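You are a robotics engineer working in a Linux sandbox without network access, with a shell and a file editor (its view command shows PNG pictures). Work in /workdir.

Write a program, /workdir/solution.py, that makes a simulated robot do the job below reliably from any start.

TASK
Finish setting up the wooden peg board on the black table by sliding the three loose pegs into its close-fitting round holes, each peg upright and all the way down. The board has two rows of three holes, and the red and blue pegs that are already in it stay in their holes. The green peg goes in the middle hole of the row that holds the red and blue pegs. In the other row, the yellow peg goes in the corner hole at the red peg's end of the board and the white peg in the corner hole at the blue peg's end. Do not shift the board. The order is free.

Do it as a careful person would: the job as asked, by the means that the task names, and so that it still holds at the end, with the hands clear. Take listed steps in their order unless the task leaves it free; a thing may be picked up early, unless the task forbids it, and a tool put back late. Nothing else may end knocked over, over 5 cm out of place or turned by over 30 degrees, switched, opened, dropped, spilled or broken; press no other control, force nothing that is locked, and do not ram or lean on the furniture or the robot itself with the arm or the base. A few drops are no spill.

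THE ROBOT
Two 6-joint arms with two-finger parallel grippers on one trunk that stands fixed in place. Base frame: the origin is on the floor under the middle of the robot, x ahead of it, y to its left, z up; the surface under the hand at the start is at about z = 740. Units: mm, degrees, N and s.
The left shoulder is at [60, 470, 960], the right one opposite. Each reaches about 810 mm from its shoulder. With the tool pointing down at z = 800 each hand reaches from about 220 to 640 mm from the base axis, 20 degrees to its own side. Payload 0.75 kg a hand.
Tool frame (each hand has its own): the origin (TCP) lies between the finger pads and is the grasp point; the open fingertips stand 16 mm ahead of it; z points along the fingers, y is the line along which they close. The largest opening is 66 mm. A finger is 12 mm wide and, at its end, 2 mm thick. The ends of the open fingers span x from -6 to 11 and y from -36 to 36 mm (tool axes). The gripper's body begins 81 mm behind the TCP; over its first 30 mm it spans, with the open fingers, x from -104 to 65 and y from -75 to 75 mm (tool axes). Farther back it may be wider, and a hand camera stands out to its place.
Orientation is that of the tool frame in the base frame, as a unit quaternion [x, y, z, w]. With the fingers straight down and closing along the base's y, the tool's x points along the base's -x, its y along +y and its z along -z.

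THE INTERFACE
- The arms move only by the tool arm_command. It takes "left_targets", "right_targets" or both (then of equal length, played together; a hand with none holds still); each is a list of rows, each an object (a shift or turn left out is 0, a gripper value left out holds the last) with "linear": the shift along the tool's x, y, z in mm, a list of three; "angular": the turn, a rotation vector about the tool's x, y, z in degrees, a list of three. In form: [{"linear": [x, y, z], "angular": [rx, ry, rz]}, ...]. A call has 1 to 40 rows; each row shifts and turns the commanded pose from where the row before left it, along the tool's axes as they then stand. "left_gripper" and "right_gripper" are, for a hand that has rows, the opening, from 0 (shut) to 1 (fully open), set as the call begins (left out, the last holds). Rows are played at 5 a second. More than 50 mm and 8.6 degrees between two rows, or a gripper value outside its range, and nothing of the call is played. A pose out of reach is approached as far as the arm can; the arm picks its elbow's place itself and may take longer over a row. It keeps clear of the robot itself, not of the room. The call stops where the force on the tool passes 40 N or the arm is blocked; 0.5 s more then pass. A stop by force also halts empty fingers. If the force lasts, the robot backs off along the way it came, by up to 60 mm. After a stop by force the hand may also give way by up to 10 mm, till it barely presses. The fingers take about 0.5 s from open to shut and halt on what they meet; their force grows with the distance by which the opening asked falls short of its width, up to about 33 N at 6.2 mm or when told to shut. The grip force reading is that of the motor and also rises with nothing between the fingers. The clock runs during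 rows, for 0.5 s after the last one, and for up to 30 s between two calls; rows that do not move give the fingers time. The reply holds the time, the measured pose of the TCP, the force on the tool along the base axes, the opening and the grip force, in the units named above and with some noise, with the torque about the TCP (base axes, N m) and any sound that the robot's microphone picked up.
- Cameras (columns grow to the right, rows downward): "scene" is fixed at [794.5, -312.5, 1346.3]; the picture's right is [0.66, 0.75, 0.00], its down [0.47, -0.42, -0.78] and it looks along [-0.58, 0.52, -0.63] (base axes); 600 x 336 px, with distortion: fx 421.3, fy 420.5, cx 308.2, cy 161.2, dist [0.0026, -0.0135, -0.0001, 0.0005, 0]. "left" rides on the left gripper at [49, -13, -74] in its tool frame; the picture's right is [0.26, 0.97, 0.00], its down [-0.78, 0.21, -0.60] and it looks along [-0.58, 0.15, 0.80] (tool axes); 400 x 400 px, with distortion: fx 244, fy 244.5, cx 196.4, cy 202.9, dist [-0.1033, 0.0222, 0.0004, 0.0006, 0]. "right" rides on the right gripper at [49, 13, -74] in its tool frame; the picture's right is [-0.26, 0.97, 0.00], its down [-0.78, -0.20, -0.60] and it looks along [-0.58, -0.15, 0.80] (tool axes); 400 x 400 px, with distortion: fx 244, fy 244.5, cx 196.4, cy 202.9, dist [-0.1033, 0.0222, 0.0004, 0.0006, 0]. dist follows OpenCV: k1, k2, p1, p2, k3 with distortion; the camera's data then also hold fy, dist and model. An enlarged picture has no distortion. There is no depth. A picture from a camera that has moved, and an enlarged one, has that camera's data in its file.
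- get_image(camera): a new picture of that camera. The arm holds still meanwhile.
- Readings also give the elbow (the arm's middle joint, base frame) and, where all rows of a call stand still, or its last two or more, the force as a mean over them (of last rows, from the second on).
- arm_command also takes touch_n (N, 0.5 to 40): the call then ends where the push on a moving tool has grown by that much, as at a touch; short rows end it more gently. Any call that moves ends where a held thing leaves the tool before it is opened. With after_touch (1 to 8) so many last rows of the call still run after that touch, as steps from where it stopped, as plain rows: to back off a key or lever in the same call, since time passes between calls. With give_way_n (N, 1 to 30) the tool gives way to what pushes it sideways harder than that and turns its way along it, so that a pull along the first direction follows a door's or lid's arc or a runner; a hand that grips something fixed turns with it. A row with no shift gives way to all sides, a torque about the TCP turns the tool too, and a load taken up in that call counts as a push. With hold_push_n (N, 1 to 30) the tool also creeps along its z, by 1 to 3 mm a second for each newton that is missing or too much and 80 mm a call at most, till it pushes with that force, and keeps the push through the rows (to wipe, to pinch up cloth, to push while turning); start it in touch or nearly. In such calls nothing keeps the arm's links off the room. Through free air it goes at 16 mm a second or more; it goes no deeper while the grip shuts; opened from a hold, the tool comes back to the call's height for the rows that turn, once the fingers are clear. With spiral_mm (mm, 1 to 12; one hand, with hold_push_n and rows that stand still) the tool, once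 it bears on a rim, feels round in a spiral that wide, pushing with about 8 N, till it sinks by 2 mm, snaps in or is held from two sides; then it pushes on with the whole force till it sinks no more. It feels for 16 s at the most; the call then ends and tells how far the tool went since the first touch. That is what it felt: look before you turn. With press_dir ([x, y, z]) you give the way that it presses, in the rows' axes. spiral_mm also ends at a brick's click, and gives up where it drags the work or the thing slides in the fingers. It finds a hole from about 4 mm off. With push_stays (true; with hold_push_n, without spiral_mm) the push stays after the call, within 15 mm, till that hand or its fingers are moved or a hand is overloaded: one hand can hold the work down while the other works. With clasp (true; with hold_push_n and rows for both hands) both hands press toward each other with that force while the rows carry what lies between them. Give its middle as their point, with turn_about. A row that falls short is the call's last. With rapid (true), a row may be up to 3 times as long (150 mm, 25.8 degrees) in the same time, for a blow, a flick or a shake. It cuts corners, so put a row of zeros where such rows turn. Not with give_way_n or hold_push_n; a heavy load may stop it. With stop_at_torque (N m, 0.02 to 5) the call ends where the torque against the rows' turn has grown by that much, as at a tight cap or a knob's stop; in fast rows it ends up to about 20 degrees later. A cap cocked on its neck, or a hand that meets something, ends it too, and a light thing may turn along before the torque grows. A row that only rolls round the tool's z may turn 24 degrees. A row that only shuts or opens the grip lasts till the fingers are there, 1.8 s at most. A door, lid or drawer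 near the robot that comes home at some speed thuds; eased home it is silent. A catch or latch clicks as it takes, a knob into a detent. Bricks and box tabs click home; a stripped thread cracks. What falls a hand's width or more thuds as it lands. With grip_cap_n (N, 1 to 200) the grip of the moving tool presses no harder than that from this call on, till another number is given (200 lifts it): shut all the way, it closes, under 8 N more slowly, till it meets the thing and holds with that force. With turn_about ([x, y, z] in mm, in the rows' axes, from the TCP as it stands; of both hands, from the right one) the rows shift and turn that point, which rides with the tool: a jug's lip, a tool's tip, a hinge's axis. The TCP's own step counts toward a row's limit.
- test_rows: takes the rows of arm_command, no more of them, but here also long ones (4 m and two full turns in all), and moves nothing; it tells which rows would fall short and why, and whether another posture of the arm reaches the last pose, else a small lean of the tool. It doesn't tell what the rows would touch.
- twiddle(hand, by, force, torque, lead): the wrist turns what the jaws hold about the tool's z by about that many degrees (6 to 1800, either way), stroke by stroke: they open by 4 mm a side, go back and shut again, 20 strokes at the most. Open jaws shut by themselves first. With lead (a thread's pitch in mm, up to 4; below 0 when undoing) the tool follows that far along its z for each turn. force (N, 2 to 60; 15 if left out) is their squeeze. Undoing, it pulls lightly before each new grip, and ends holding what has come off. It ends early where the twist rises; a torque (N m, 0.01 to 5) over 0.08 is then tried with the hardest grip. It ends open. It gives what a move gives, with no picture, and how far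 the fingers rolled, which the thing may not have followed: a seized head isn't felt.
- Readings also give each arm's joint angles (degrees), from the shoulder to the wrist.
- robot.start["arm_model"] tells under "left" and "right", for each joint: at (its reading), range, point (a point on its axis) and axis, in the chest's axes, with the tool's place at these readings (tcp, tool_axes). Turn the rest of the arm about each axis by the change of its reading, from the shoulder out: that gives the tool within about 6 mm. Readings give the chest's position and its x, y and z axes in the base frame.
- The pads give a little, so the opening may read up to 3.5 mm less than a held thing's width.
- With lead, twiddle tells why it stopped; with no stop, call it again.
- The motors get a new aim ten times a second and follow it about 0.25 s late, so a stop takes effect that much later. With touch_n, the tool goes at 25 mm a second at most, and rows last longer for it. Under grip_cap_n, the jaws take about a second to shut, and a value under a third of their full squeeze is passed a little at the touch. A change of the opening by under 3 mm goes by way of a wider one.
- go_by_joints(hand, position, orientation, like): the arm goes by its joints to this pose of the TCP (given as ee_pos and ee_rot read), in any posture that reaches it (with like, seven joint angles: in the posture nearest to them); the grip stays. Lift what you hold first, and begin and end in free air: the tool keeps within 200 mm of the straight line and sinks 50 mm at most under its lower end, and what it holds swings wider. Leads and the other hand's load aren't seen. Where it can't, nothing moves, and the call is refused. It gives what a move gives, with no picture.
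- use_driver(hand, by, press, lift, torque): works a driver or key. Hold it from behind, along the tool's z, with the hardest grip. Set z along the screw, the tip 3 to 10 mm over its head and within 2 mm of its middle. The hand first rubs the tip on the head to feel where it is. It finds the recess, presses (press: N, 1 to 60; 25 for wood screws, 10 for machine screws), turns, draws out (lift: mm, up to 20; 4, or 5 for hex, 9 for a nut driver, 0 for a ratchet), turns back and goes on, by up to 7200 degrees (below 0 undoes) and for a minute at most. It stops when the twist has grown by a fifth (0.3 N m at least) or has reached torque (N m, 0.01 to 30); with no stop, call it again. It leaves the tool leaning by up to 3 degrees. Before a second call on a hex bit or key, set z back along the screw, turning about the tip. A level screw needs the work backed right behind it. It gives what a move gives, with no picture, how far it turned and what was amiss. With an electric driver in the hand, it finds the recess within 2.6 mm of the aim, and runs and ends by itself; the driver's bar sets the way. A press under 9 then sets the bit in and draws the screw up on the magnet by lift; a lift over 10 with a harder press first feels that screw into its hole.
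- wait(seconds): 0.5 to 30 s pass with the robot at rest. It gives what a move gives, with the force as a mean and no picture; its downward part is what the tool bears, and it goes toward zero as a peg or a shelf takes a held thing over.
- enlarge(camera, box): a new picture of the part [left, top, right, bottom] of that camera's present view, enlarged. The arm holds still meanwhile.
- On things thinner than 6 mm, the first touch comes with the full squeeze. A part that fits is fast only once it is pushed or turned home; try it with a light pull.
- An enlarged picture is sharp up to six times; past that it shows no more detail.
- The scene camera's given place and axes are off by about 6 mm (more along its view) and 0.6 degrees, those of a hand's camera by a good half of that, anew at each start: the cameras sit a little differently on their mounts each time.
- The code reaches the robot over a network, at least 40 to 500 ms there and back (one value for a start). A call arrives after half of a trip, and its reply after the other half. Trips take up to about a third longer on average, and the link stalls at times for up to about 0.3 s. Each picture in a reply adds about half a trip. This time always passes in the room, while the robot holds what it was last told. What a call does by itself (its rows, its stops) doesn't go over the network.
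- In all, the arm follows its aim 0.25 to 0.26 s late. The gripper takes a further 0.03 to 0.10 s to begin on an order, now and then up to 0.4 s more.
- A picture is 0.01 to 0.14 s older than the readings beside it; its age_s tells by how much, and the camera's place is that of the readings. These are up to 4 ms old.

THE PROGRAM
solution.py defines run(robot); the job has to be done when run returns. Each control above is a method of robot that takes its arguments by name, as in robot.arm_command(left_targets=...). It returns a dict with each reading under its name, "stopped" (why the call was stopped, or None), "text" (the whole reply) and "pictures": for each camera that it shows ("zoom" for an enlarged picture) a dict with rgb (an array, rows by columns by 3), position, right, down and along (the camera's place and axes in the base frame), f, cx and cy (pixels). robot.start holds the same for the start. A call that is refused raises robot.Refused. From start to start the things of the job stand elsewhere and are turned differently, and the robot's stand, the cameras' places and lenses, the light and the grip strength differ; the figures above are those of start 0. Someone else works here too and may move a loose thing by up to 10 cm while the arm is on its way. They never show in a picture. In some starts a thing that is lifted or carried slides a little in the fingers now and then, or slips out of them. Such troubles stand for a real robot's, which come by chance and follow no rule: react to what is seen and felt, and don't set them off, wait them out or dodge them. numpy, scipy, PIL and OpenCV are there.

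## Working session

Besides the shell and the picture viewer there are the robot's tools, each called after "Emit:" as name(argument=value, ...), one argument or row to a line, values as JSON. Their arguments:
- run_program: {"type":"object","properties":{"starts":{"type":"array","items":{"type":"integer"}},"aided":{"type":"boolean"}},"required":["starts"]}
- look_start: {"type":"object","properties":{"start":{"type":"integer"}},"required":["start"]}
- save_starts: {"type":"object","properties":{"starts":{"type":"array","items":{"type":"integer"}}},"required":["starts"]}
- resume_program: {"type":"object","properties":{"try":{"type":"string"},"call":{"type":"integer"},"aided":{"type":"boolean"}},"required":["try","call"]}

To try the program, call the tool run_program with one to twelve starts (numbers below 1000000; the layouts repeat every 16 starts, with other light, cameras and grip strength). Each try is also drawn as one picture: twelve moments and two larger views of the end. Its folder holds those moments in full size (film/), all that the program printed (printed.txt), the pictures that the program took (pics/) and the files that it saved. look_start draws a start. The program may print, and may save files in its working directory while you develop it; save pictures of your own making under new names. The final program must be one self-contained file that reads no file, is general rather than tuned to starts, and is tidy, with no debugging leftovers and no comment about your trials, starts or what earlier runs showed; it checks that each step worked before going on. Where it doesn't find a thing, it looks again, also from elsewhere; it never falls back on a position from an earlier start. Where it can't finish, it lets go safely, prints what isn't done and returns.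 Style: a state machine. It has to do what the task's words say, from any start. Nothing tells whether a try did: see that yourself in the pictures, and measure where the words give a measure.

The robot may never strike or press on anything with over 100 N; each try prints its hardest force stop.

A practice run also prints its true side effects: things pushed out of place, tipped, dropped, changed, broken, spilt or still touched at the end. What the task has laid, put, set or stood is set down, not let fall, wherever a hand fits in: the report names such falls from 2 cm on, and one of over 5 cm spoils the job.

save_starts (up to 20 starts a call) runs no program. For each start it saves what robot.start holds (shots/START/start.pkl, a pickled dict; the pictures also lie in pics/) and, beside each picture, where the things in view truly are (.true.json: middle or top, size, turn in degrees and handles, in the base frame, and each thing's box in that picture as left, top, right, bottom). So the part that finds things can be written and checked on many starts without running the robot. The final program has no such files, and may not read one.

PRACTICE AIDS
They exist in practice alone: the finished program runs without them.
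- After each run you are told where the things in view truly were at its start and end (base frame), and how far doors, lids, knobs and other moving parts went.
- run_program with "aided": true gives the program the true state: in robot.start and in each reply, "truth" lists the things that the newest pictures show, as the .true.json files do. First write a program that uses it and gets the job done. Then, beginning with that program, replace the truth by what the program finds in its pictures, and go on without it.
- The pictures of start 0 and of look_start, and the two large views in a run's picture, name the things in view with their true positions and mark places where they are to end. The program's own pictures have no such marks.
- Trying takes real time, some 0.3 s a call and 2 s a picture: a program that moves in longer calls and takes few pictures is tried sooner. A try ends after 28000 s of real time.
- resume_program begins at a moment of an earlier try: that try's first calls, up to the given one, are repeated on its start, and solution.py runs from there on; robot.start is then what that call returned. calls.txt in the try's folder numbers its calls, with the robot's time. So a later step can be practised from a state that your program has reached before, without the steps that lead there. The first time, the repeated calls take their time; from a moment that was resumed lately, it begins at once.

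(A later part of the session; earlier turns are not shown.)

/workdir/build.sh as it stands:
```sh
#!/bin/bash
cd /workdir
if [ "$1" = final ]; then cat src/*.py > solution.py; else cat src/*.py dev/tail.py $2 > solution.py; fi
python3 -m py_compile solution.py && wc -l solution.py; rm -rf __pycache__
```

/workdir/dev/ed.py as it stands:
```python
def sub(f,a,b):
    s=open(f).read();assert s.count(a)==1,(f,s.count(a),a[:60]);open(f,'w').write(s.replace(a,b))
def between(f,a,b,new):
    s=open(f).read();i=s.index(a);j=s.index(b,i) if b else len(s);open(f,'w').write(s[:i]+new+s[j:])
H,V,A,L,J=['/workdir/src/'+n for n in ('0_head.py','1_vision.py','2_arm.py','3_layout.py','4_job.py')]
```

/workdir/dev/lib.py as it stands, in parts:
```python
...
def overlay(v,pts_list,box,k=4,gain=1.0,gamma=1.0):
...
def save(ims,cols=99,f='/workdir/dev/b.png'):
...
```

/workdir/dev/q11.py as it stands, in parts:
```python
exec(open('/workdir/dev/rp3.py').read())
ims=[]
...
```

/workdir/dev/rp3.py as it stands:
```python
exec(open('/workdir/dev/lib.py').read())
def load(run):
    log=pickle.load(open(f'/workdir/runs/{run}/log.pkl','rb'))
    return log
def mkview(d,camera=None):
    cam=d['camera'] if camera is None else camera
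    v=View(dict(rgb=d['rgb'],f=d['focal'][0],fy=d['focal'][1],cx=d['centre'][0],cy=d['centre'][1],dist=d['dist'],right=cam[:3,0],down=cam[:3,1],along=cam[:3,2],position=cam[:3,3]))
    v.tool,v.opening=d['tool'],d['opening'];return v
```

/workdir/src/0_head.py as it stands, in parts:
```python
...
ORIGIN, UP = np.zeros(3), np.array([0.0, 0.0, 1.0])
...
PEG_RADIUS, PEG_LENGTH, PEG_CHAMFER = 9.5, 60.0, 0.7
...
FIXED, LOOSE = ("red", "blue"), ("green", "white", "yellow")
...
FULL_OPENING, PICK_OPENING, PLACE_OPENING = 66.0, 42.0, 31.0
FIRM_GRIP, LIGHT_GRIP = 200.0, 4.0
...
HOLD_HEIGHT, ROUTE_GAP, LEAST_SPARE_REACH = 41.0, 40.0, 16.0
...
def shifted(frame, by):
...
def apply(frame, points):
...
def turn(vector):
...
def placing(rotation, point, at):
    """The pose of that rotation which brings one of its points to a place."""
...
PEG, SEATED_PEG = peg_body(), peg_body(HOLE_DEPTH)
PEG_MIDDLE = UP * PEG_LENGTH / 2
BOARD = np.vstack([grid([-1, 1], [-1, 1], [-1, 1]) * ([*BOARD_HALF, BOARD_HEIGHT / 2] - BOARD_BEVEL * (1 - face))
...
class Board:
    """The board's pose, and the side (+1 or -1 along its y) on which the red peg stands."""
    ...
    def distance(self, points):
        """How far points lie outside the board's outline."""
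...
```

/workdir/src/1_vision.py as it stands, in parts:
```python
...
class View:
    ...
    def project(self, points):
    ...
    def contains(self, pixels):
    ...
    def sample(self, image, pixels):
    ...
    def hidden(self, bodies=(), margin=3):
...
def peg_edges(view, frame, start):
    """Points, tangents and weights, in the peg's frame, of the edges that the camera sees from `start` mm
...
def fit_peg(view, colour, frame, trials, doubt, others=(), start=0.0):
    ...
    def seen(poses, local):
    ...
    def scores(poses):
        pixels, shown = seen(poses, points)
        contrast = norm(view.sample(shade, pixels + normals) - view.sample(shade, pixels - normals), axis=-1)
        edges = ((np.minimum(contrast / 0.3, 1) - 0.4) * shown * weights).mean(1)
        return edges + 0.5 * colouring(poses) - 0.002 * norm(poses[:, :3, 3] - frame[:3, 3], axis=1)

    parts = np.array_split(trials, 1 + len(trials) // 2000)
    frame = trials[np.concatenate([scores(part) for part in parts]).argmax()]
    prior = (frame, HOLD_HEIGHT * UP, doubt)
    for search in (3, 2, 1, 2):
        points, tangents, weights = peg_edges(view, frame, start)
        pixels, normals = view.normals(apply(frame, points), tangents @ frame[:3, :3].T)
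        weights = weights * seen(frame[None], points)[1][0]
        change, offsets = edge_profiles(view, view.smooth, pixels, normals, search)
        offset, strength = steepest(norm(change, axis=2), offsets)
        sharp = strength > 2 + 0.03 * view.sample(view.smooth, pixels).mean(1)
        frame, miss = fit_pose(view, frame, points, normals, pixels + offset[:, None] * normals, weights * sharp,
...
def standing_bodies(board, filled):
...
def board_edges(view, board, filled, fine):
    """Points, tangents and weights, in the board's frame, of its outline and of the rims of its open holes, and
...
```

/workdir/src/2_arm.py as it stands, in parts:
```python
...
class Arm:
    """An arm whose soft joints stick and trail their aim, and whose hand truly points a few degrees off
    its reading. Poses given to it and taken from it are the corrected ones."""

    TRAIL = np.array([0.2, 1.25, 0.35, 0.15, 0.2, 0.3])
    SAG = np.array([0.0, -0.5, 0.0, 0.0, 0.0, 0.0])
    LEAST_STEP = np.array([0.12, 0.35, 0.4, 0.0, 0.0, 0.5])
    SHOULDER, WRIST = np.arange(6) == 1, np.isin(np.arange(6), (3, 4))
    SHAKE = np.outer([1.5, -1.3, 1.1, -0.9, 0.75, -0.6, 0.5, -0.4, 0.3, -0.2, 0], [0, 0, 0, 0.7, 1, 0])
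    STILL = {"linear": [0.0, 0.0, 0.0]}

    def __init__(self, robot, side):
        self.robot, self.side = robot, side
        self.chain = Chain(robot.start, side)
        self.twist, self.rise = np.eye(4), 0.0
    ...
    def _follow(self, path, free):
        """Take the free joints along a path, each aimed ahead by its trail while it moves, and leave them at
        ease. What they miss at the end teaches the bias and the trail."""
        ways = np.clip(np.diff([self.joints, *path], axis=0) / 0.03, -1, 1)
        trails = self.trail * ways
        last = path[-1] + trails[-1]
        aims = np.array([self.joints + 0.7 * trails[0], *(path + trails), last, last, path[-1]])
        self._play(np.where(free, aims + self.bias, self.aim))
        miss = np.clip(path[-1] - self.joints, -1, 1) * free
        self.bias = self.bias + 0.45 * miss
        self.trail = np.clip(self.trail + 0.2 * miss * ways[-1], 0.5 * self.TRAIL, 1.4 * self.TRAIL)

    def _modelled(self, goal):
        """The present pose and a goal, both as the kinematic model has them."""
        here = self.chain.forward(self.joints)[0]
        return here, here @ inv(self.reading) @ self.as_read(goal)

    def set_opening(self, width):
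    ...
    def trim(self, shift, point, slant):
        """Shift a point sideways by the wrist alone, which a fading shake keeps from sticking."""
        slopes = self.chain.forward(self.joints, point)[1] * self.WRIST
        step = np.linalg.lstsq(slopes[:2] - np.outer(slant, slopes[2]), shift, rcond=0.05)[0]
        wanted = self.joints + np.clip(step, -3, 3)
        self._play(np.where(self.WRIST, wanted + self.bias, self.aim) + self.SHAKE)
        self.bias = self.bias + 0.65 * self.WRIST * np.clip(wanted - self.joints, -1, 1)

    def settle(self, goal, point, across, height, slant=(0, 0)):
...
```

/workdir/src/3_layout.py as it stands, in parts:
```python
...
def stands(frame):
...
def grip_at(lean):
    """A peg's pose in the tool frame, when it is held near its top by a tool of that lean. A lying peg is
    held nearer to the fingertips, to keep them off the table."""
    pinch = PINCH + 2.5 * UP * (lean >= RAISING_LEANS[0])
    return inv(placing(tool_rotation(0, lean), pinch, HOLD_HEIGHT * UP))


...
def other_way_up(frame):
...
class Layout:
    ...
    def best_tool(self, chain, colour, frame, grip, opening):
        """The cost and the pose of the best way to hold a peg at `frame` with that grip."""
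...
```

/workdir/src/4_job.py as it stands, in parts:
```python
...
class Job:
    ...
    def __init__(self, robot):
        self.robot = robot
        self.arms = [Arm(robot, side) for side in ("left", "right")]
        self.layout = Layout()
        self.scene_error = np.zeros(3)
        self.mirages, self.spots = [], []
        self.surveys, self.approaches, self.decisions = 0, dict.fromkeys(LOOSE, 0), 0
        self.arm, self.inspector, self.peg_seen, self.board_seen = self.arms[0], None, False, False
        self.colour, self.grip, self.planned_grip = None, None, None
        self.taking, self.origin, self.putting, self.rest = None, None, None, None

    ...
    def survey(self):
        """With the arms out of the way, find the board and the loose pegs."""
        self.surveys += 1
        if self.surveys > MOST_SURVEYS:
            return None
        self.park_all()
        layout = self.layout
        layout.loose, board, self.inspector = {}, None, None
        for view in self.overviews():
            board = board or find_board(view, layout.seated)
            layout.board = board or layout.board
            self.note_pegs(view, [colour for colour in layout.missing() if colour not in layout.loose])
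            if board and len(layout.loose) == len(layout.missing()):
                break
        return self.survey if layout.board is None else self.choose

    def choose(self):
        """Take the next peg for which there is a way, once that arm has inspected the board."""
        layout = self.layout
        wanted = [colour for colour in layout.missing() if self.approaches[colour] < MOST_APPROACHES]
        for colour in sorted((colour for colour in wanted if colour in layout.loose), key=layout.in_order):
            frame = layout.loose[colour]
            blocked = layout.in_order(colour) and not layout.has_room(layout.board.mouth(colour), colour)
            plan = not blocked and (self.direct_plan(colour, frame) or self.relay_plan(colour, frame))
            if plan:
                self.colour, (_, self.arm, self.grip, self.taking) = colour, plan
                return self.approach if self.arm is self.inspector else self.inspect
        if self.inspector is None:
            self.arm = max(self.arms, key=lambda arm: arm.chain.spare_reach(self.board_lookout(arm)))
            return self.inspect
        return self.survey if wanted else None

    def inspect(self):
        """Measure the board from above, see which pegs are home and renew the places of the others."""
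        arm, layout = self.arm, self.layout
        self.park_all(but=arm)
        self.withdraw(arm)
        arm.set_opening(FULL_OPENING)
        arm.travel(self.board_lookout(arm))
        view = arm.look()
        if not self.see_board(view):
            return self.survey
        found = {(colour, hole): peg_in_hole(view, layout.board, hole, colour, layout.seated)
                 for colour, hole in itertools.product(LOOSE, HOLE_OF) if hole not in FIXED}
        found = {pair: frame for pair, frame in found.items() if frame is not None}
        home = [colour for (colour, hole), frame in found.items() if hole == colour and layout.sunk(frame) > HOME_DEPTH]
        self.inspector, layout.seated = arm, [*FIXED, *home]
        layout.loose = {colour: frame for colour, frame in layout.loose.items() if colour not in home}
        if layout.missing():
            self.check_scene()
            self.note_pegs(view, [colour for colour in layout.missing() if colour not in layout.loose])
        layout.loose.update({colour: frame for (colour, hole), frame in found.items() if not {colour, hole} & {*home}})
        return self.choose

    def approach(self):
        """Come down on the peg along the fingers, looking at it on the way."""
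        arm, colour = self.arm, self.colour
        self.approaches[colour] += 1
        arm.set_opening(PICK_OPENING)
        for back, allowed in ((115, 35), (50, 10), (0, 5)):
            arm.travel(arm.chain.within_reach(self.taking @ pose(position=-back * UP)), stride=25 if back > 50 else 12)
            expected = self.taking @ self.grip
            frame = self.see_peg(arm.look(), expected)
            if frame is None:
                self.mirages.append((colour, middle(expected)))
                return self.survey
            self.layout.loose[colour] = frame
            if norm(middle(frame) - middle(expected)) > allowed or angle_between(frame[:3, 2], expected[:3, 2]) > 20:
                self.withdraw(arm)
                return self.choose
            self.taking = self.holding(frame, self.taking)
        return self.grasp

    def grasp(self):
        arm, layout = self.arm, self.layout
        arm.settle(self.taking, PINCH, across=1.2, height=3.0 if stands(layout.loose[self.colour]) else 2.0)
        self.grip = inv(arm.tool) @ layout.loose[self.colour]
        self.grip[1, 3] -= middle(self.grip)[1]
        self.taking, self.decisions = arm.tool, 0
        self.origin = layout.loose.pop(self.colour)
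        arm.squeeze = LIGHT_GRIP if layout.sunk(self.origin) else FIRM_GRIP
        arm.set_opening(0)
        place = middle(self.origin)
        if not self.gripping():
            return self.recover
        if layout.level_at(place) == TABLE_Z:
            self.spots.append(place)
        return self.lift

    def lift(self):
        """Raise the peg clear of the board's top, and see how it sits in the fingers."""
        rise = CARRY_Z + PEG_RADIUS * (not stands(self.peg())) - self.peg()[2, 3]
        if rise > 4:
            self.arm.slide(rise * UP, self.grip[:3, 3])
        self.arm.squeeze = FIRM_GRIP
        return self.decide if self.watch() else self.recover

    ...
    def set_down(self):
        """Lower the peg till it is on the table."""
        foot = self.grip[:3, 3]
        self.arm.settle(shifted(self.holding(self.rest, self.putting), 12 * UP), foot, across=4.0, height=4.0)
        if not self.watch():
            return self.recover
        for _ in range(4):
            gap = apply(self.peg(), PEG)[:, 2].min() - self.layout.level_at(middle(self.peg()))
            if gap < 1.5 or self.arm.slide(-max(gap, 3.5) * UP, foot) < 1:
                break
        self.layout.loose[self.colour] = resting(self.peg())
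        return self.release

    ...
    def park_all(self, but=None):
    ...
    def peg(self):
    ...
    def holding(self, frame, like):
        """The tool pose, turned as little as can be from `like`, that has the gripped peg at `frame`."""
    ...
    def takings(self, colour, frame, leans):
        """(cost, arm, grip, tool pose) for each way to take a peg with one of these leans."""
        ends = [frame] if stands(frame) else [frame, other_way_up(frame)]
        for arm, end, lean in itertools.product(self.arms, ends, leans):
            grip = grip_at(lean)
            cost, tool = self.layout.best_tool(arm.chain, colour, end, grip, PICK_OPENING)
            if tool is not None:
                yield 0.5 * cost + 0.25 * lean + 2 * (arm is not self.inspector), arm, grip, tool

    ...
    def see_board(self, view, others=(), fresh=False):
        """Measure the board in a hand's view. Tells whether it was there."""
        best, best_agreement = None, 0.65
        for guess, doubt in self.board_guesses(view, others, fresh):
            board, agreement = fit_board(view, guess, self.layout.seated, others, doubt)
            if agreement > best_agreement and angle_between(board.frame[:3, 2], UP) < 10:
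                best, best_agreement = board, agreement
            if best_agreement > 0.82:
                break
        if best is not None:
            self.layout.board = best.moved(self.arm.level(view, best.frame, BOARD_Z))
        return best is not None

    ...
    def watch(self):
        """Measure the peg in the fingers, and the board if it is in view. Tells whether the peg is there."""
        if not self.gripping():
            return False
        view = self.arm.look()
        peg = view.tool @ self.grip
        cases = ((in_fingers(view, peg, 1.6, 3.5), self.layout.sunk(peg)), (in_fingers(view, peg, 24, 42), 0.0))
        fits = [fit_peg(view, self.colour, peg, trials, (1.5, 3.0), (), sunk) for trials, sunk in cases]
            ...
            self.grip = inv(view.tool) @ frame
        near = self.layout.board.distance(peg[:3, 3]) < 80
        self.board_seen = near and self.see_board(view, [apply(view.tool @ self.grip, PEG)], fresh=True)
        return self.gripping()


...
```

Emit:
run_program(
  starts=[2,4,7,12],
)

```text
start 2: the program ran to its end; ended at 391 s after 176 calls; force stops 0; side effects: none; picture: runs/019_start2/film.png
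truly, at the start (base frame, mm): wooden peg middle [467.0, -34.0, 770.0], turned -145.0 degrees; back middle hole top [354.0, 95.0, 746.0], turned -90.0 degrees; wooden peg middle [350.0, 225.0, 770.0], turned -90.0 degrees; front left hole top [306.0, 143.0, 746.0], turned -90.0 degrees; wooden peg middle [294.0, -59.0, 770.0], turned -25.0 degrees; front right hole top [306.0, 47.0, 746.0], turned -90.0 degrees; wooden peg middle [354.0, 143.0, 776.0], turned -90.0 degrees; wooden peg middle [354.0, 47.0, 776.0], turned -90.0 degrees; peg board middle [330.0, 95.0, 753.0], turned -90.0 degrees; tumbler middle [595.0, 80.0, 786.0], turned -90.0 degrees; lid middle [730.0, 80.0, 900.0], turned -60.0 degrees; travel mug middle [730.0, 80.0, 816.0], turned -60.0 degrees
truly, at the end (base frame, mm): wooden peg middle [353.0, 95.0, 776.0], turned -55.0 degrees; back middle hole top [354.0, 95.0, 746.0], turned -90.0 degrees; wooden peg middle [306.0, 144.0, 776.0], turned -99.0 degrees; front left hole top [306.0, 143.0, 746.0], turned -90.0 degrees; wooden peg middle [306.0, 48.0, 776.0], turned -13.0 degrees; front right hole top [306.0, 47.0, 746.0], turned -90.0 degrees; foam ball middle [626.0, -451.0, 772.0], turned -87.0 degrees; wooden peg middle [354.0, 143.0, 776.0], turned -90.0 degrees; spare ball middle [690.0, 443.0, 775.0], turned -90.0 degrees; peg board middle [330.0, 95.0, 753.0], turned -90.0 degrees; second target rod middle [702.0, -446.0, 774.0], turned to 0.0 degrees (shut 0.0, open 8.0); foam ball middle [658.0, -642.0, 773.0], turned -75.0 degrees
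truly, parts that move: second target rod turns from 0 (shut) to 8 (open) degrees: 0 at the start, 0 to 0 on the way, 0 at the end
A move was cut short: test drop
A move was cut short: test drop
SiAGL!!R iiAGLTDR iAGLcaeIR iAGL!!R iAGLcaeIR iiAGLcaeIR iF | calls 176 pics 58 t 391 real 377

start 4: the program ran to its end; ended at 359 s after 174 calls; force stops 1, the hardest at 40 N; side effects: none; picture: runs/019_start4/film.png
truly, at the start (base frame, mm): wooden peg middle [490.0, -180.0, 770.0], turned -149.0 degrees; back middle hole top [404.0, -84.0, 746.0], turned -90.0 degrees; wooden peg middle [400.0, 46.0, 770.0], turned -90.0 degrees; front left hole top [356.0, -36.0, 746.0], turned -90.0 degrees; wooden peg middle [378.0, -347.0, 770.0], turned -168.0 degrees; front right hole top [356.0, -132.0, 746.0], turned -90.0 degrees; wooden peg middle [404.0, -36.0, 776.0], turned -90.0 degrees; peg board middle [380.0, -84.0, 753.0], turned -90.0 degrees; wooden peg middle [404.0, -132.0, 776.0], turned -90.0 degrees; tumbler middle [645.0, 30.0, 786.0], turned -90.0 degrees; foam ball middle [676.0, -501.0, 772.0], turned -87.0 degrees; second target rod middle [752.0, -496.0, 774.0], turned to 0.0 degrees (shut 0.0, open 8.0); lid middle [780.0, 30.0, 900.0], turned -60.0 degrees
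truly, at the end (base frame, mm): wooden peg middle [404.0, -84.0, 776.0], turned -138.0 degrees; back middle hole top [404.0, -84.0, 746.0], turned -90.0 degrees; wooden peg middle [357.0, -36.0, 776.0], turned -100.0 degrees; front left hole top [356.0, -36.0, 746.0], turned -90.0 degrees; wooden peg middle [357.0, -132.0, 776.0], turned -128.0 degrees; front right hole top [356.0, -132.0, 746.0], turned -90.0 degrees; wooden peg middle [404.0, -132.0, 776.0], turned -90.0 degrees; foam ball middle [676.0, -501.0, 772.0], turned -87.0 degrees; peg board middle [380.0, -84.0, 753.0], turned -90.0 degrees
truly, parts that move: second target rod turns from 0 (shut) to 8 (open) degrees: 0 at the start, 0 to 0 on the way, 0 at the end
A move was cut short: test drop
A move was cut short: stopped in row 1 (right hand): the force on the tool passed its limit at 40 N (the readings are from after the stop); the commanded pose is now the measured one
A move was cut short: test drop
SiAGL!!R iAAGLTDR !!R iAGLcaeIR iAGL!!R iAGLcaeIR iAGLcaeIR iF | calls 174 pics 58 t 359 real 348

start 7: the program ran to its end; ended at 767 s after 252 calls; force stops 0; side effects: none; picture: runs/019_start7/film.png
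truly, at the start (base frame, mm): wooden peg middle [408.0, -194.0, 770.0], turned -33.0 degrees; back middle hole top [354.0, 40.0, 746.0], turned -90.0 degrees; wooden peg middle [350.0, 170.0, 770.0], turned -90.0 degrees; front left hole top [306.0, 88.0, 746.0], turned -90.0 degrees; wooden peg middle [289.0, -81.0, 770.0], turned 70.0 degrees; front right hole top [306.0, -8.0, 746.0], turned -90.0 degrees; wooden peg middle [354.0, 88.0, 776.0], turned -90.0 degrees; wooden peg middle [354.0, -8.0, 776.0], turned -90.0 degrees; peg board middle [330.0, 40.0, 753.0], turned -90.0 degrees; tumbler middle [595.0, 30.0, 786.0], turned -90.0 degrees; spare ball middle [690.0, 393.0, 775.0], turned -90.0 degrees; travel mug middle [730.0, 30.0, 816.0], turned -60.0 degrees; spare ball middle [684.0, 466.0, 775.0], turned -90.0 degrees
truly, at the end (base frame, mm): wooden peg middle [354.0, 40.0, 776.0], turned 15.0 degrees; back middle hole top [354.0, 40.0, 746.0], turned -90.0 degrees; wooden peg middle [350.0, 170.0, 770.0], turned -90.0 degrees; front left hole top [306.0, 88.0, 746.0], turned -90.0 degrees; wooden peg middle [295.0, -65.0, 750.0], turned 146.0 degrees; front right hole top [306.0, -8.0, 746.0], turned -90.0 degrees; foam ball middle [626.0, -501.0, 772.0], turned -87.0 degrees; spare ball middle [684.0, 466.0, 775.0], turned -90.0 degrees; wooden peg middle [354.0, 88.0, 776.0], turned -90.0 degrees; spare ball middle [690.0, 393.0, 775.0], turned -90.0 degrees; second target rod middle [702.0, -496.0, 774.0], turned to 0.0 degrees (shut 0.0, open 8.0)
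truly, parts that move: second target rod turns from 0 (shut) to 8 (open) degrees: 0 at the start, 0 to 0 on the way, 0 at the end
A move was cut short: test drop
A move was cut short: test drop
Traceback (most recent call last):
  File "solution.py", line 1475, in run
    try: _run(r)
         ~~~~^^^
  File "solution.py", line 1403, in run
    Job(robot).run()
    ~~~~~~~~~~~~~~^^
  File "solution.py", line 971, in run
    state = state()
  File "solution.py", line 1441, in g
    _STATES.append(name); return f(self)
                                 ~^^^^^^
  File "solution.py", line 1029, in inspect
    arm.set_opening(FULL_OPENING)
    ~~~~~~~~~~~~~~~^^^^^^^^^^^^^^
  File "solution.py", line 777, in set_opening
    self._play([], still=4, **{f"{self.side}_gripper": min(width / FULL_OPENING, 1.0)})
    ~~~~~~~~~~^^^^^^^^^^^^^^^^^^^^^^^^^^^^^^^^^^^^^^^^^^^^^^^^^^^^^^^^^^^^^^^^^^^^^^^^^
  File "solution.py", line 749, in _play
    reply = self.robot.arm_command(**{f"{self.side}_targets": rows[first:first + 40]},
  File "solution.py", line 1463, in g
    if s.n > 700 or _tm.time() - s.t0 > 700: raise RuntimeError("DEV LIMIT")
                                             ^^^^^^^^^^^^^^^^^^^^^^^^^^^^^^^
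RuntimeError: DEV LIMIT

SiAGL!!R iAGLcaeIR iAGL!!R iiiiiiiiiiiiiiiiiiiiiiiiiiiiiiiiiiii | calls 253 pics 96 t 766 real 702

start 12: the program ran to its end; ended at 382 s after 156 calls; force stops 0; side effects: none; picture: runs/019_start12/film.png
truly, at the start (base frame, mm): wooden peg middle [517.0, -56.0, 770.0], turned 146.0 degrees; back middle hole top [404.0, 42.0, 746.0], turned -90.0 degrees; wooden peg middle [400.0, 172.0, 770.0], turned -90.0 degrees; front left hole top [356.0, 90.0, 746.0], turned -90.0 degrees; wooden peg middle [367.0, -173.0, 770.0], turned 144.0 degrees; front right hole top [356.0, -6.0, 746.0], turned -90.0 degrees; wooden peg middle [404.0, 90.0, 776.0], turned -90.0 degrees; wooden peg middle [404.0, -6.0, 776.0], turned -90.0 degrees; peg board middle [380.0, 42.0, 753.0], turned -90.0 degrees; tumbler middle [645.0, 80.0, 786.0], turned -90.0 degrees
truly, at the end (base frame, mm): wooden peg middle [485.0, -28.0, 750.0], turned -131.0 degrees; back middle hole top [404.0, 42.0, 746.0], turned -90.0 degrees; wooden peg middle [356.0, 90.0, 776.0], turned -100.0 degrees; front left hole top [356.0, 90.0, 746.0], turned -90.0 degrees; wooden peg middle [356.0, -6.0, 776.0], turned 132.0 degrees; front right hole top [356.0, -6.0, 746.0], turned -90.0 degrees; foam ball middle [676.0, -451.0, 772.0], turned -87.0 degrees; wooden peg middle [404.0, 90.0, 776.0], turned -90.0 degrees
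A move was cut short: test drop
A move was cut short: test drop
Not done: the green peg is not in its hole.
SiAGL!!R iAGL!!R iAGLcaeIR iiAGLcaeIR iSiSiSiSiSiSiSiSiSF | calls 156 pics 63 t 382 real 396
```

```bash
cd /workdir && grep -n "" runs/019_start4/trace.txt | awk '/DROPPED/{c++} c==1' | sed -n '8,62p' | cut -c1-175; grep loose runs/019_start7/trace.txt | tail -3;  grep loose runs/019_start12/trace.txt | tail -1
```

```text
37:[53]     find_board v58 [383.8 -92.2 766. ]
38:[53] choose green right tcp [ 362.6 -112.7  948.1] w 66.1 grip [10.7 -0.3 49.3] 10.5
39:[53]     loose {'white': ([376.0, -359.0, 770.0], 'up'), 'yellow': ([403.0, 40.0, 770.0], 'up'), 'green': ([488.0, -137.0, 750.0], 'LYING')} []
40:[53] approach green right tcp [ 362.6 -112.7  948.1] w 66.1 grip [35.6 -0.  34. ] 55.0
41:[66]       ~ travel want [  -2.6 -166.2  -97.1] err [ 2.9 -1.1  5. ] [-0.3  0.4  0.3] b -0.1 -0.7 0.3 0.4 -0.2 -0.3 tr 1.12 F3
42:[66]     fit_peg v64 green [485.  -97.  743.2] d[-3.4  9.9 -6.3] ax[ -7.3 -56.8] ag 0.41
43:[66]     fit_peg v64 green [ 478.9 -158.2  748.6] d[-1.2 -0.2 -0.9] ax[ 2.2 57.2] ag 0.98
44:[70]       ~ travel want [ 11.2  45.1 -58.7] err [ 1.   0.1 -0.5] [0.2 0.  0.3] b -0.1 -0.7 0.4 0.5 -0.1 -0.5 tr 1.10 F6
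45:[70]     fit_peg v70 green [492.  -92.9 743.1] d[10.8  5.3 -5.9] ax[-11.3 -56.2] ag 0.00
46:[70]     fit_peg v70 green [ 470.4 -229.7  752.5] d[ 3.7 -0.3  3. ] ax[ 8.3 56.7] ag 1.00
47:[74]       ~ travel want [ 0.   0.  83.1] err [-1.5  0.1 -1.4] [-0.  -0.   0.1] b -0.1 -0.7 0.1 0.4 -0.0 -0.3 tr 1.08 F4
48:[74] choose green right tcp [ 477.7 -175.7  878.6] w 41.9 grip [35.6 -0.  34. ] 55.0
49:[74]     loose {'white': ([376.0, -359.0, 770.0], 'up'), 'yellow': ([403.0, 40.0, 770.0], 'up'), 'green': ([475.0, -200.0, 752.0], 'LYING')} []
50:[74] approach green right tcp [ 477.7 -175.7  878.6] w 41.9 grip [39.2 -0.  27.8] 65.0
51:[79]       ~ travel want [-62.  -66.  -14.4] err [1.7 0.1 3.8] [-0.4  0.4  0.2] b -0.1 -0.6 0.2 0.2 -0.1 -0.3 tr 1.02 F8
52:[79]     fit_peg v79 green [ 474.2 -172.6  748. ] d[-4.9 -2.3 -3.8] ax[ -8.9 -56.6] ag 0.88
53:[82]       ~ travel want [  8.2  22.7 -66.4] err [ 0.  -0.8  2. ] [-0.1  0.  -0.3] b 0.0 -0.5 0.3 0.3 -0.2 -0.3 tr 1.06 F1
54:[82]     fit_peg v84 green [ 478.8 -170.9  748.9] d[4.6 1.7 0.8] ax[ -9.1 -56.6] ag 1.00
55:[85]       ~ travel want [ 17.9  16.7 -46.7] err [-0.1 -0.9  1. ] [-0.1 -0.   0.7] b 0.0 -0.3 0.1 0.2 -0.1 -0.4 tr 1.12 F2
56:[85]     fit_peg v89 green [ 481.8 -170.6  749.1] d[3.  0.2 0.4] ax[ -9.  -56.6] ag 1.00
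57:[85] grasp green right tcp [ 471.7 -218.4  758.4] w 41.7 grip [39.2 -0.  27.8] 65.0
58:[89]       ~ trim want [ 2.8 -0.5  0. ] err [0.9 0.2 1.3]  b 0.0 -0.3 0.1 0.2 -0.0 -0.4 tr 1.12 F1
59:[91] lift green right tcp [ 474.8 -217.   759.6] w 17.5 grip [37.5 -0.9 29.5] 64.6
60:[94]       ~ slide want [ 0.   0.  44.5] err [-0.7  0.7 -3.7]  b 0.0 -0.6 0.1 0.2 -0.0 -0.4 tr 1.21 F4
61:[94]     fit_peg v97 green [ 482.7 -170.2  789.8] d[ 0.7  0.4 -0.3] ax[ -4.3 -57.1] ag 0.97
62:[94]     fit_peg v97 green [ 482.7 -170.2  789.8] d[ 0.7  0.4 -0.3] ax[ -4.3 -57.1] ag 0.97
63:[94]     fit_board v97 [381.1 -87.7 767.6] n[-0.1  0. ] yaw -1.9 ag 0.23
64:[94]     fit_board v97 [376.7 -78.6 763.5] n[ 2.7 -0.2] yaw -1.1 ag 0.84
65:[94] decide green right tcp [ 477.8 -217.3  808.5] w 17.5 grip [37.8 -0.3 30. ] 63.3
66:[94] swing green right tcp [ 477.8 -217.3  808.5] w 17.5 grip [37.8 -0.3 30. ] 63.3
67:[99]       ~ travel want [ 0.   0.  71.8] err [ 0.8 -0.3  1.7] [ 0.   0.5 -0. ] b 0.0 -0.4 0.1 0.3 0.0 -0.4 tr 1.16 F4
68:[112]       ~ travel want [17.9  9.1 -1.7] err [-1.  -0.1 -0.4] [0.1 0.1 0. ] b -0.0 -0.4 -0.1 0.2 0.1 -0.2 tr 1.16 F4
69:[112]     fit_peg v108 green [ 492.1 -182.5  839.4] d[ 1.1  1.8 -0. ] ax[-0.9 -1.5] ag 0.81
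70:[112]     fit_peg v108 green [ 492.1 -182.5  839.4] d[ 1.1  1.8 -0. ] ax[-0.9 -1.5] ag 0.81
71:[112]     fit_board v108 [376.8 -78.7 766.2] n[-0. -0.] yaw -1.0 ag 0.05
72:[112]     fit_board v108 [379.5 -62.1 778. ] n[-0.2 -0.4] yaw 2.3 ag 0.37
73:[112]     find_board v108 [371.6  -8.  766. ]
74:[112]     fit_board v108 [370.6  -7.5 764.8] n[ 2.8 -0.9] yaw -4.8 ag 0.69
75:[112] set_down green right tcp [ 487.8 -193.   896.7] w 17.5 grip [36.9 -0.7 31.8] 61.6
76:[117]       ~ travel want [ -2.4   1.2 -97.5] err [ 7.2  3.1 13.1] [-1.3  1.  -0.3] b -0.2 0.1 0.1 -0.1 -0.2 -0.3 tr 1.36 F10
77:[119]       ~ travel want [ -7.2  -3.  -13.1] err [ 7.1  2.5 12.8] [-1.3  0.9 -0.1] b -0.3 0.5 0.3 -0.3 -0.6 -0.3 tr 1.56 F12
78:[120]       ~ travel want [ -7.1  -2.5 -12.8] err [ 4.8  0.  10.9] [-0.7  0.8 -0.4] b -0.3 1.0 0.3 -0.4 -0.7 -0.3 tr 1.75 F14
79:[122]       ~ travel want [ -4.8  -0.1 -10.9] err [ 2.7 -1.2  5.4] [-0.6  0.1 -0. ] b -0.3 1.2 0.3 -0.5 -0.8 -0.3 tr 1.75 F14
80:[124]       ~ travel want [-2.7  1.2 -5.4] err [ 3.1 -1.7  3.5] [0.5 0.8 0.4] b -0.3 1.2 0.4 -0.6 -0.8 -0.2 tr 1.75 F16
81:[124]     fit_peg v126 green [ 496.  -181.3  757.6] d[0.4 1.8 2.2] ax[-1.1 -2.8] ag 0.36
82:[124]     fit_peg v126 green [ 494.6 -184.1  765.2] d[-0.9 -1.   9.7] ax[ 0.1 -0.5] ag 0.86
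83:[127]       ~ slide want [  0.    0.  -25.1] err [-0.1  1.   4.7]  b -0.3 1.3 0.4 -0.3 -1.0 -0.2 tr 1.75 F14
84:[129]       ~ slide want [ 0.   0.  -3.9] err [1.1 0.  3.8]  b -0.3 1.5 0.4 -0.3 -1.2 -0.2 tr 1.75 F17
85:[131]       ~ slide want [ 0.   0.  -3.7] err [1.4 0.2 4.1]  b -0.3 1.7 0.4 -0.3 -1.2 -0.2 tr 1.75 F16
86:[132]       ~ slide want [ 0.   0.  -3.9] err [ 1.8 -0.2  4.1]  b -0.3 1.9 0.4 -0.4 -1.3 -0.2 tr 1.75 F17
87:[132] release green right tcp [ 496.8 -193.   782.3] w 17.6 grip [29.  -0.1 26. ] 61.0
88:[133] STOPPED 59 stopped in row 1 (right hand): the force on the tool passed its limit at 40 N (the readings are from after the stop); the commanded pose is now the measure
89:[133] recover green right tcp [ 494.7 -191.3  783.4] w 27.0 grip [29.  -0.1 26. ] 61.0
90:[133] release green right tcp [ 494.7 -191.3  783.4] w 27.0 grip [29.  -0.1 26. ] 61.0
91:[138]       ~ travel want [ 0.   0.  96.1] err [0.2 1.4 6.5] [ 0.   0.6 -0. ] b -0.1 -0.1 -0.2 -0.1 0.1 0.1 tr 1.57 F4
[717]     loose {'yellow': ([349.0, 177.0, 770.0], 'up'), 'white': ([295.0, -59.0, 750.0], 'LYING')} ['green']
[738]     loose {'yellow': ([352.0, 173.0, 770.0], 'up'), 'white': ([298.0, -64.0, 750.0], 'LYING')} ['green']
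[757]     loose {'yellow': ([351.0, 178.0, 770.0], 'up'), 'white': ([297.0, -59.0, 750.0], 'LYING')} ['green']
[369]     loose {'green': ([485.0, -25.0, 750.0], 'LYING')} ['white', 'yellow']
```

```bash
cd /workdir && python3 dev/q11.py 019_start4:97,108 && cp dev/b.png dev/a.png && cat > dev/q17.py <<'E'
exec(open('/workdir/dev/rp3.py').read())
ims=[]
for a in sys.argv[1:]:
  run_,ids=a.split(':');log=load(run_)
  for i in map(int,ids.split(',')):
    es=[e for k,e in log if k=='fit_peg' and e['view']==i];e=max(es,key=lambda e:e['res'][1]) if es else None
    v=mkview(log[i][1],e and e['camera']);ov=[(apply(e['res'][0],peg_edges(v,e['res'][0],0)[0])[::2],(255,0,255))] if e else []
    im=overlay(v,ov,(0,0,400,400),1,gamma=.7);cv2.putText(im,f'{i}',(10,30),0,1,(0,255,0),2);ims.append(im)
save(ims,4)
E
python3 dev/q17.py 019_start4:64,70,89,126; python3 -c "
import cv2,numpy as np
a=cv2.imread('/workdir/dev/a.png');b=cv2.imread('/workdir/dev/b.png');cv2.imwrite('/workdir/dev/b.png',np.vstack([a,b]))"; ls runs/019_start4/film
```

```text
00_0s.png
01_19s.png
02_39s.png
03_67s.png
04_91s.png
05_117s.png
06_147s.png
07_169s.png
08_218s.png
09_267s.png
10_302s.png
11_359s.png
```

View /workdir/dev/b.png

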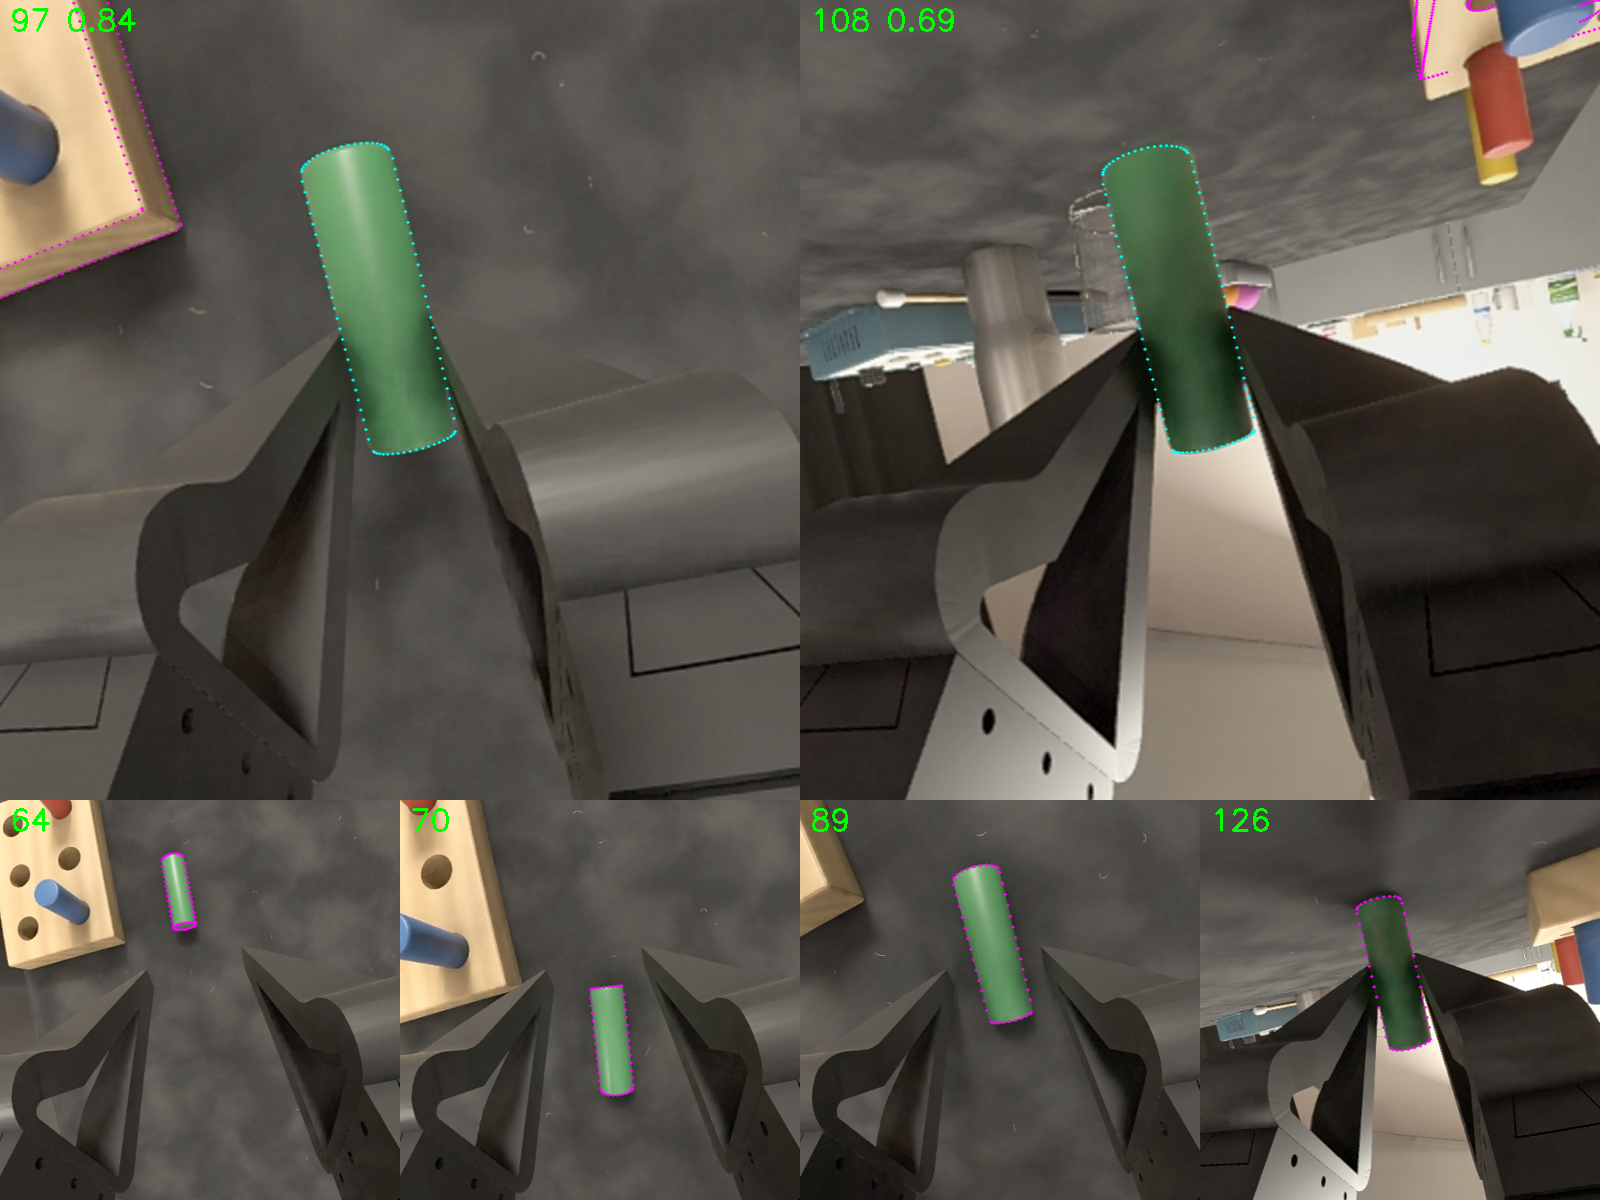

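```bash
cd /workdir && cat > dev/q18.py <<'E'
exec(open('/workdir/dev/rp3.py').read())
import collections;R=collections.defaultdict(list)
for d in sorted(glob.glob('/workdir/runs/01[69]_*')):
  log=load(d.split('/')[-1]);seen={}
  for k,e in log:
    if k=='fit_board' and e['res'][1]>.65: seen[e['view']]=e
  for i,e in seen.items():
    v=mkview(log[i][1],e['camera']);b=Board(*e['res'][0][1:]);a=e['args']
    p,t,w,_=board_edges(v,b,a[1],True);px=v.project(apply(b.frame,p));hid=v.hidden([*standing_bodies(b,a[1]),*a[2]],3)
    R[e['state']].append((w*v.contains(px)*(v.sample(hid,px)<.5)).sum())
for k,x in R.items(): print(k,len(x),np.percentile(x,[0,2,10,50,90]).round())
E
python3 dev/q18.py
```

```text
inspect 115 [107. 108. 143. 216. 271.]
carry 76 [ 44.  55.  86. 131. 170.]
align 51 [ 57.  61.  94. 133. 167.]
enter 44 [ 44.  45.  61.  96. 139.]
insert 39 [ 44.  53.  62.  93. 135.]
lift 21 [ 47.  48.  61. 113. 139.]
swing 1 [52. 52. 52. 52. 52.]
```

```bash
cd /workdir && python3 - <<'E'
exec(open('dev/ed.py').read())
sub(J,"""            if agreement > best_agreement and angle""","""            agreement -= 0.002 * min(norm((board.frame - self.layout.board.frame)[:3, 3]), 70)
            if agreement > best_agreement and angle""")
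sub(J,"        near = self.layout.board.distance(peg[:3, 3]) < 80\n","        near = self.layout.board.distance(peg[:3, 3]) < 80 and stands(peg) and stands(view.tool)\n")
sub(A,"        self.bias = self.bias + 0.45 * miss\n","        self._learn(0.45 * miss)\n")
sub(A,"        self.bias = self.bias + 0.65 * self.WRIST * np.clip(wanted - self.joints, -1, 1)\n","        self._learn(0.65 * self.WRIST * np.clip(wanted - self.joints, -1, 1))\n")
sub(A,"    def _modelled(self, goal):",'''    def _learn(self, change):
        """The bias is kept small, so that a hand which meets something does not press ever harder."""
        self.bias = np.clip(self.bias + change, self.SAG - self.MOST_BIAS, self.SAG + self.MOST_BIAS)

    def _modelled(self, goal):''')
sub(A,"    LEAST_STEP =","    MOST_BIAS = 1.2\n    LEAST_STEP =")
# inspectors
sub(J,"self.arm, self.inspector, self.peg_seen, self.board_seen = self.arms[0], None, False, False","self.arm, self.inspectors, self.peg_seen, self.board_seen = self.arms[0], set(), False, False")
sub(J,"layout.loose, board, self.inspector = {}, None, None","layout.loose, board, self.inspectors = {}, None, set()")
sub(J,"self.approach if self.arm is self.inspector else","self.approach if self.arm in self.inspectors else")
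sub(J,"if self.inspector is None:","if not self.inspectors:")
sub(J,"        self.inspector, layout.seated = arm, [*FIXED, *home]\n","        self.inspectors.add(arm)\n        layout.seated = [*FIXED, *home]\n")
sub(J,"2 * (arm is not self.inspector)","2 * (arm not in self.inspectors)")
sub(J,"""        self.arm.squeeze = FIRM_GRIP
        self.arm.set_opening(max(""","""        self.arm.squeeze, self.inspectors = FIRM_GRIP, set()
        self.arm.set_opening(max(""")
sub(J,"""        self.approaches[colour] += 1
""","""        self.approaches[colour] += 1
        self.park_all(but=arm)
""")
# skewed grasps
sub(H,"PEG_MIDDLE = UP * PEG_LENGTH / 2","PEG_MIDDLE, PEG_HOLD = UP * PEG_LENGTH / 2, UP * HOLD_HEIGHT")
sub(V,"prior = (frame, HOLD_HEIGHT * UP, doubt)","prior = (frame, PEG_HOLD, doubt)")
sub(L,"pinch, HOLD_HEIGHT * UP))","pinch, PEG_HOLD))")
sub(J,"""        ends = [frame] if stands(frame) else [frame, other_way_up(frame)]
        for arm, end, lean in itertools.product(self.arms, ends, leans):
            grip = grip_at(lean)
            cost, tool = self.layout.best_tool(arm.chain, colour, end, grip, PICK_OPENING)
            if tool is not None:
                yield 0.5 * cost + 0.25 * lean + 2""","""        ends, skews = ([frame], [0]) if stands(frame) else ([frame, other_way_up(frame)], [0, -14, 14])
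        for skew, arm, end, lean in itertools.product(skews, self.arms, ends, leans):
            grip, pinched = grip_at(lean), placing(turn(skew * UP) @ end[:3, :3], PEG_HOLD, apply(end, PEG_HOLD))
            cost, tool = self.layout.best_tool(arm.chain, colour, pinched, grip, PICK_OPENING)
            if tool is not None:
                yield 0.5 * cost + 0.25 * (lean + abs(skew)) + 2""")
sub(J,'''"""(cost, arm, grip, tool pose) for each way to take a peg with one of these leans."""''','''"""(cost, arm, grip, tool pose) for each way to take a peg with one of these leans. A lying peg may be
        met a little askew: the closing fingers turn it."""''')
sub(J,"            self.taking = self.holding(frame, self.taking)\n","            self.taking = shifted(self.taking, apply(frame, PEG_HOLD) - apply(expected, PEG_HOLD))\n")
sub(J,"self.grip = inv(arm.tool) @ layout.loose[self.colour]","self.grip = inv(arm.tool) @ self.taking @ self.grip")
sub(J,"12 * UP), foot, across=4.0, height=4.0)\n","15 * UP), foot, across=4.0, height=5.0)\n")
sub(J,"""        for _ in range(4):
            gap =""","""        self.arm.squeeze = LIGHT_GRIP
        for _ in range(4):
            gap =""")
sub(J,'"""Lower the peg till it is on the table."""','"""Lower the peg, with a light grip, till it is on the table."""')
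E
python3 dev/t_lie2.py
```

```text
0 green [511.   4.] 112 gap 17 None 2.5s
2 green [419.  11.] -13 gap 10 80.0 6.5s
3 yellow [203. 161.] -99 gap 22 None 4.1s
4 green [ 444. -150.] -109 gap 14 None 4.5s
4 yellow [395.  10.] 164 gap 2 None 5.0s
5 white [281.  -7.] -57 gap 6 None 4.4s
7 white [245. -29.] 161 gap 3 80.0 4.1s
12 green [516. -12.] -12 gap 55 None 2.2s
13 yellow [438.  43.] 19 gap 0 None 4.4s
14 yellow [320. 147.] -20 gap 4 105.00000000000001 2.7s
15 yellow [298. 108.] -30 gap 5 105.00000000000001 2.7s
15 white [249. -90.] -161 gap 2 None 2.5s
48 2.5s
```

```bash
cd /workdir && ./build.sh dev dev/x_drop.py
```

```text
1516 solution.py
```

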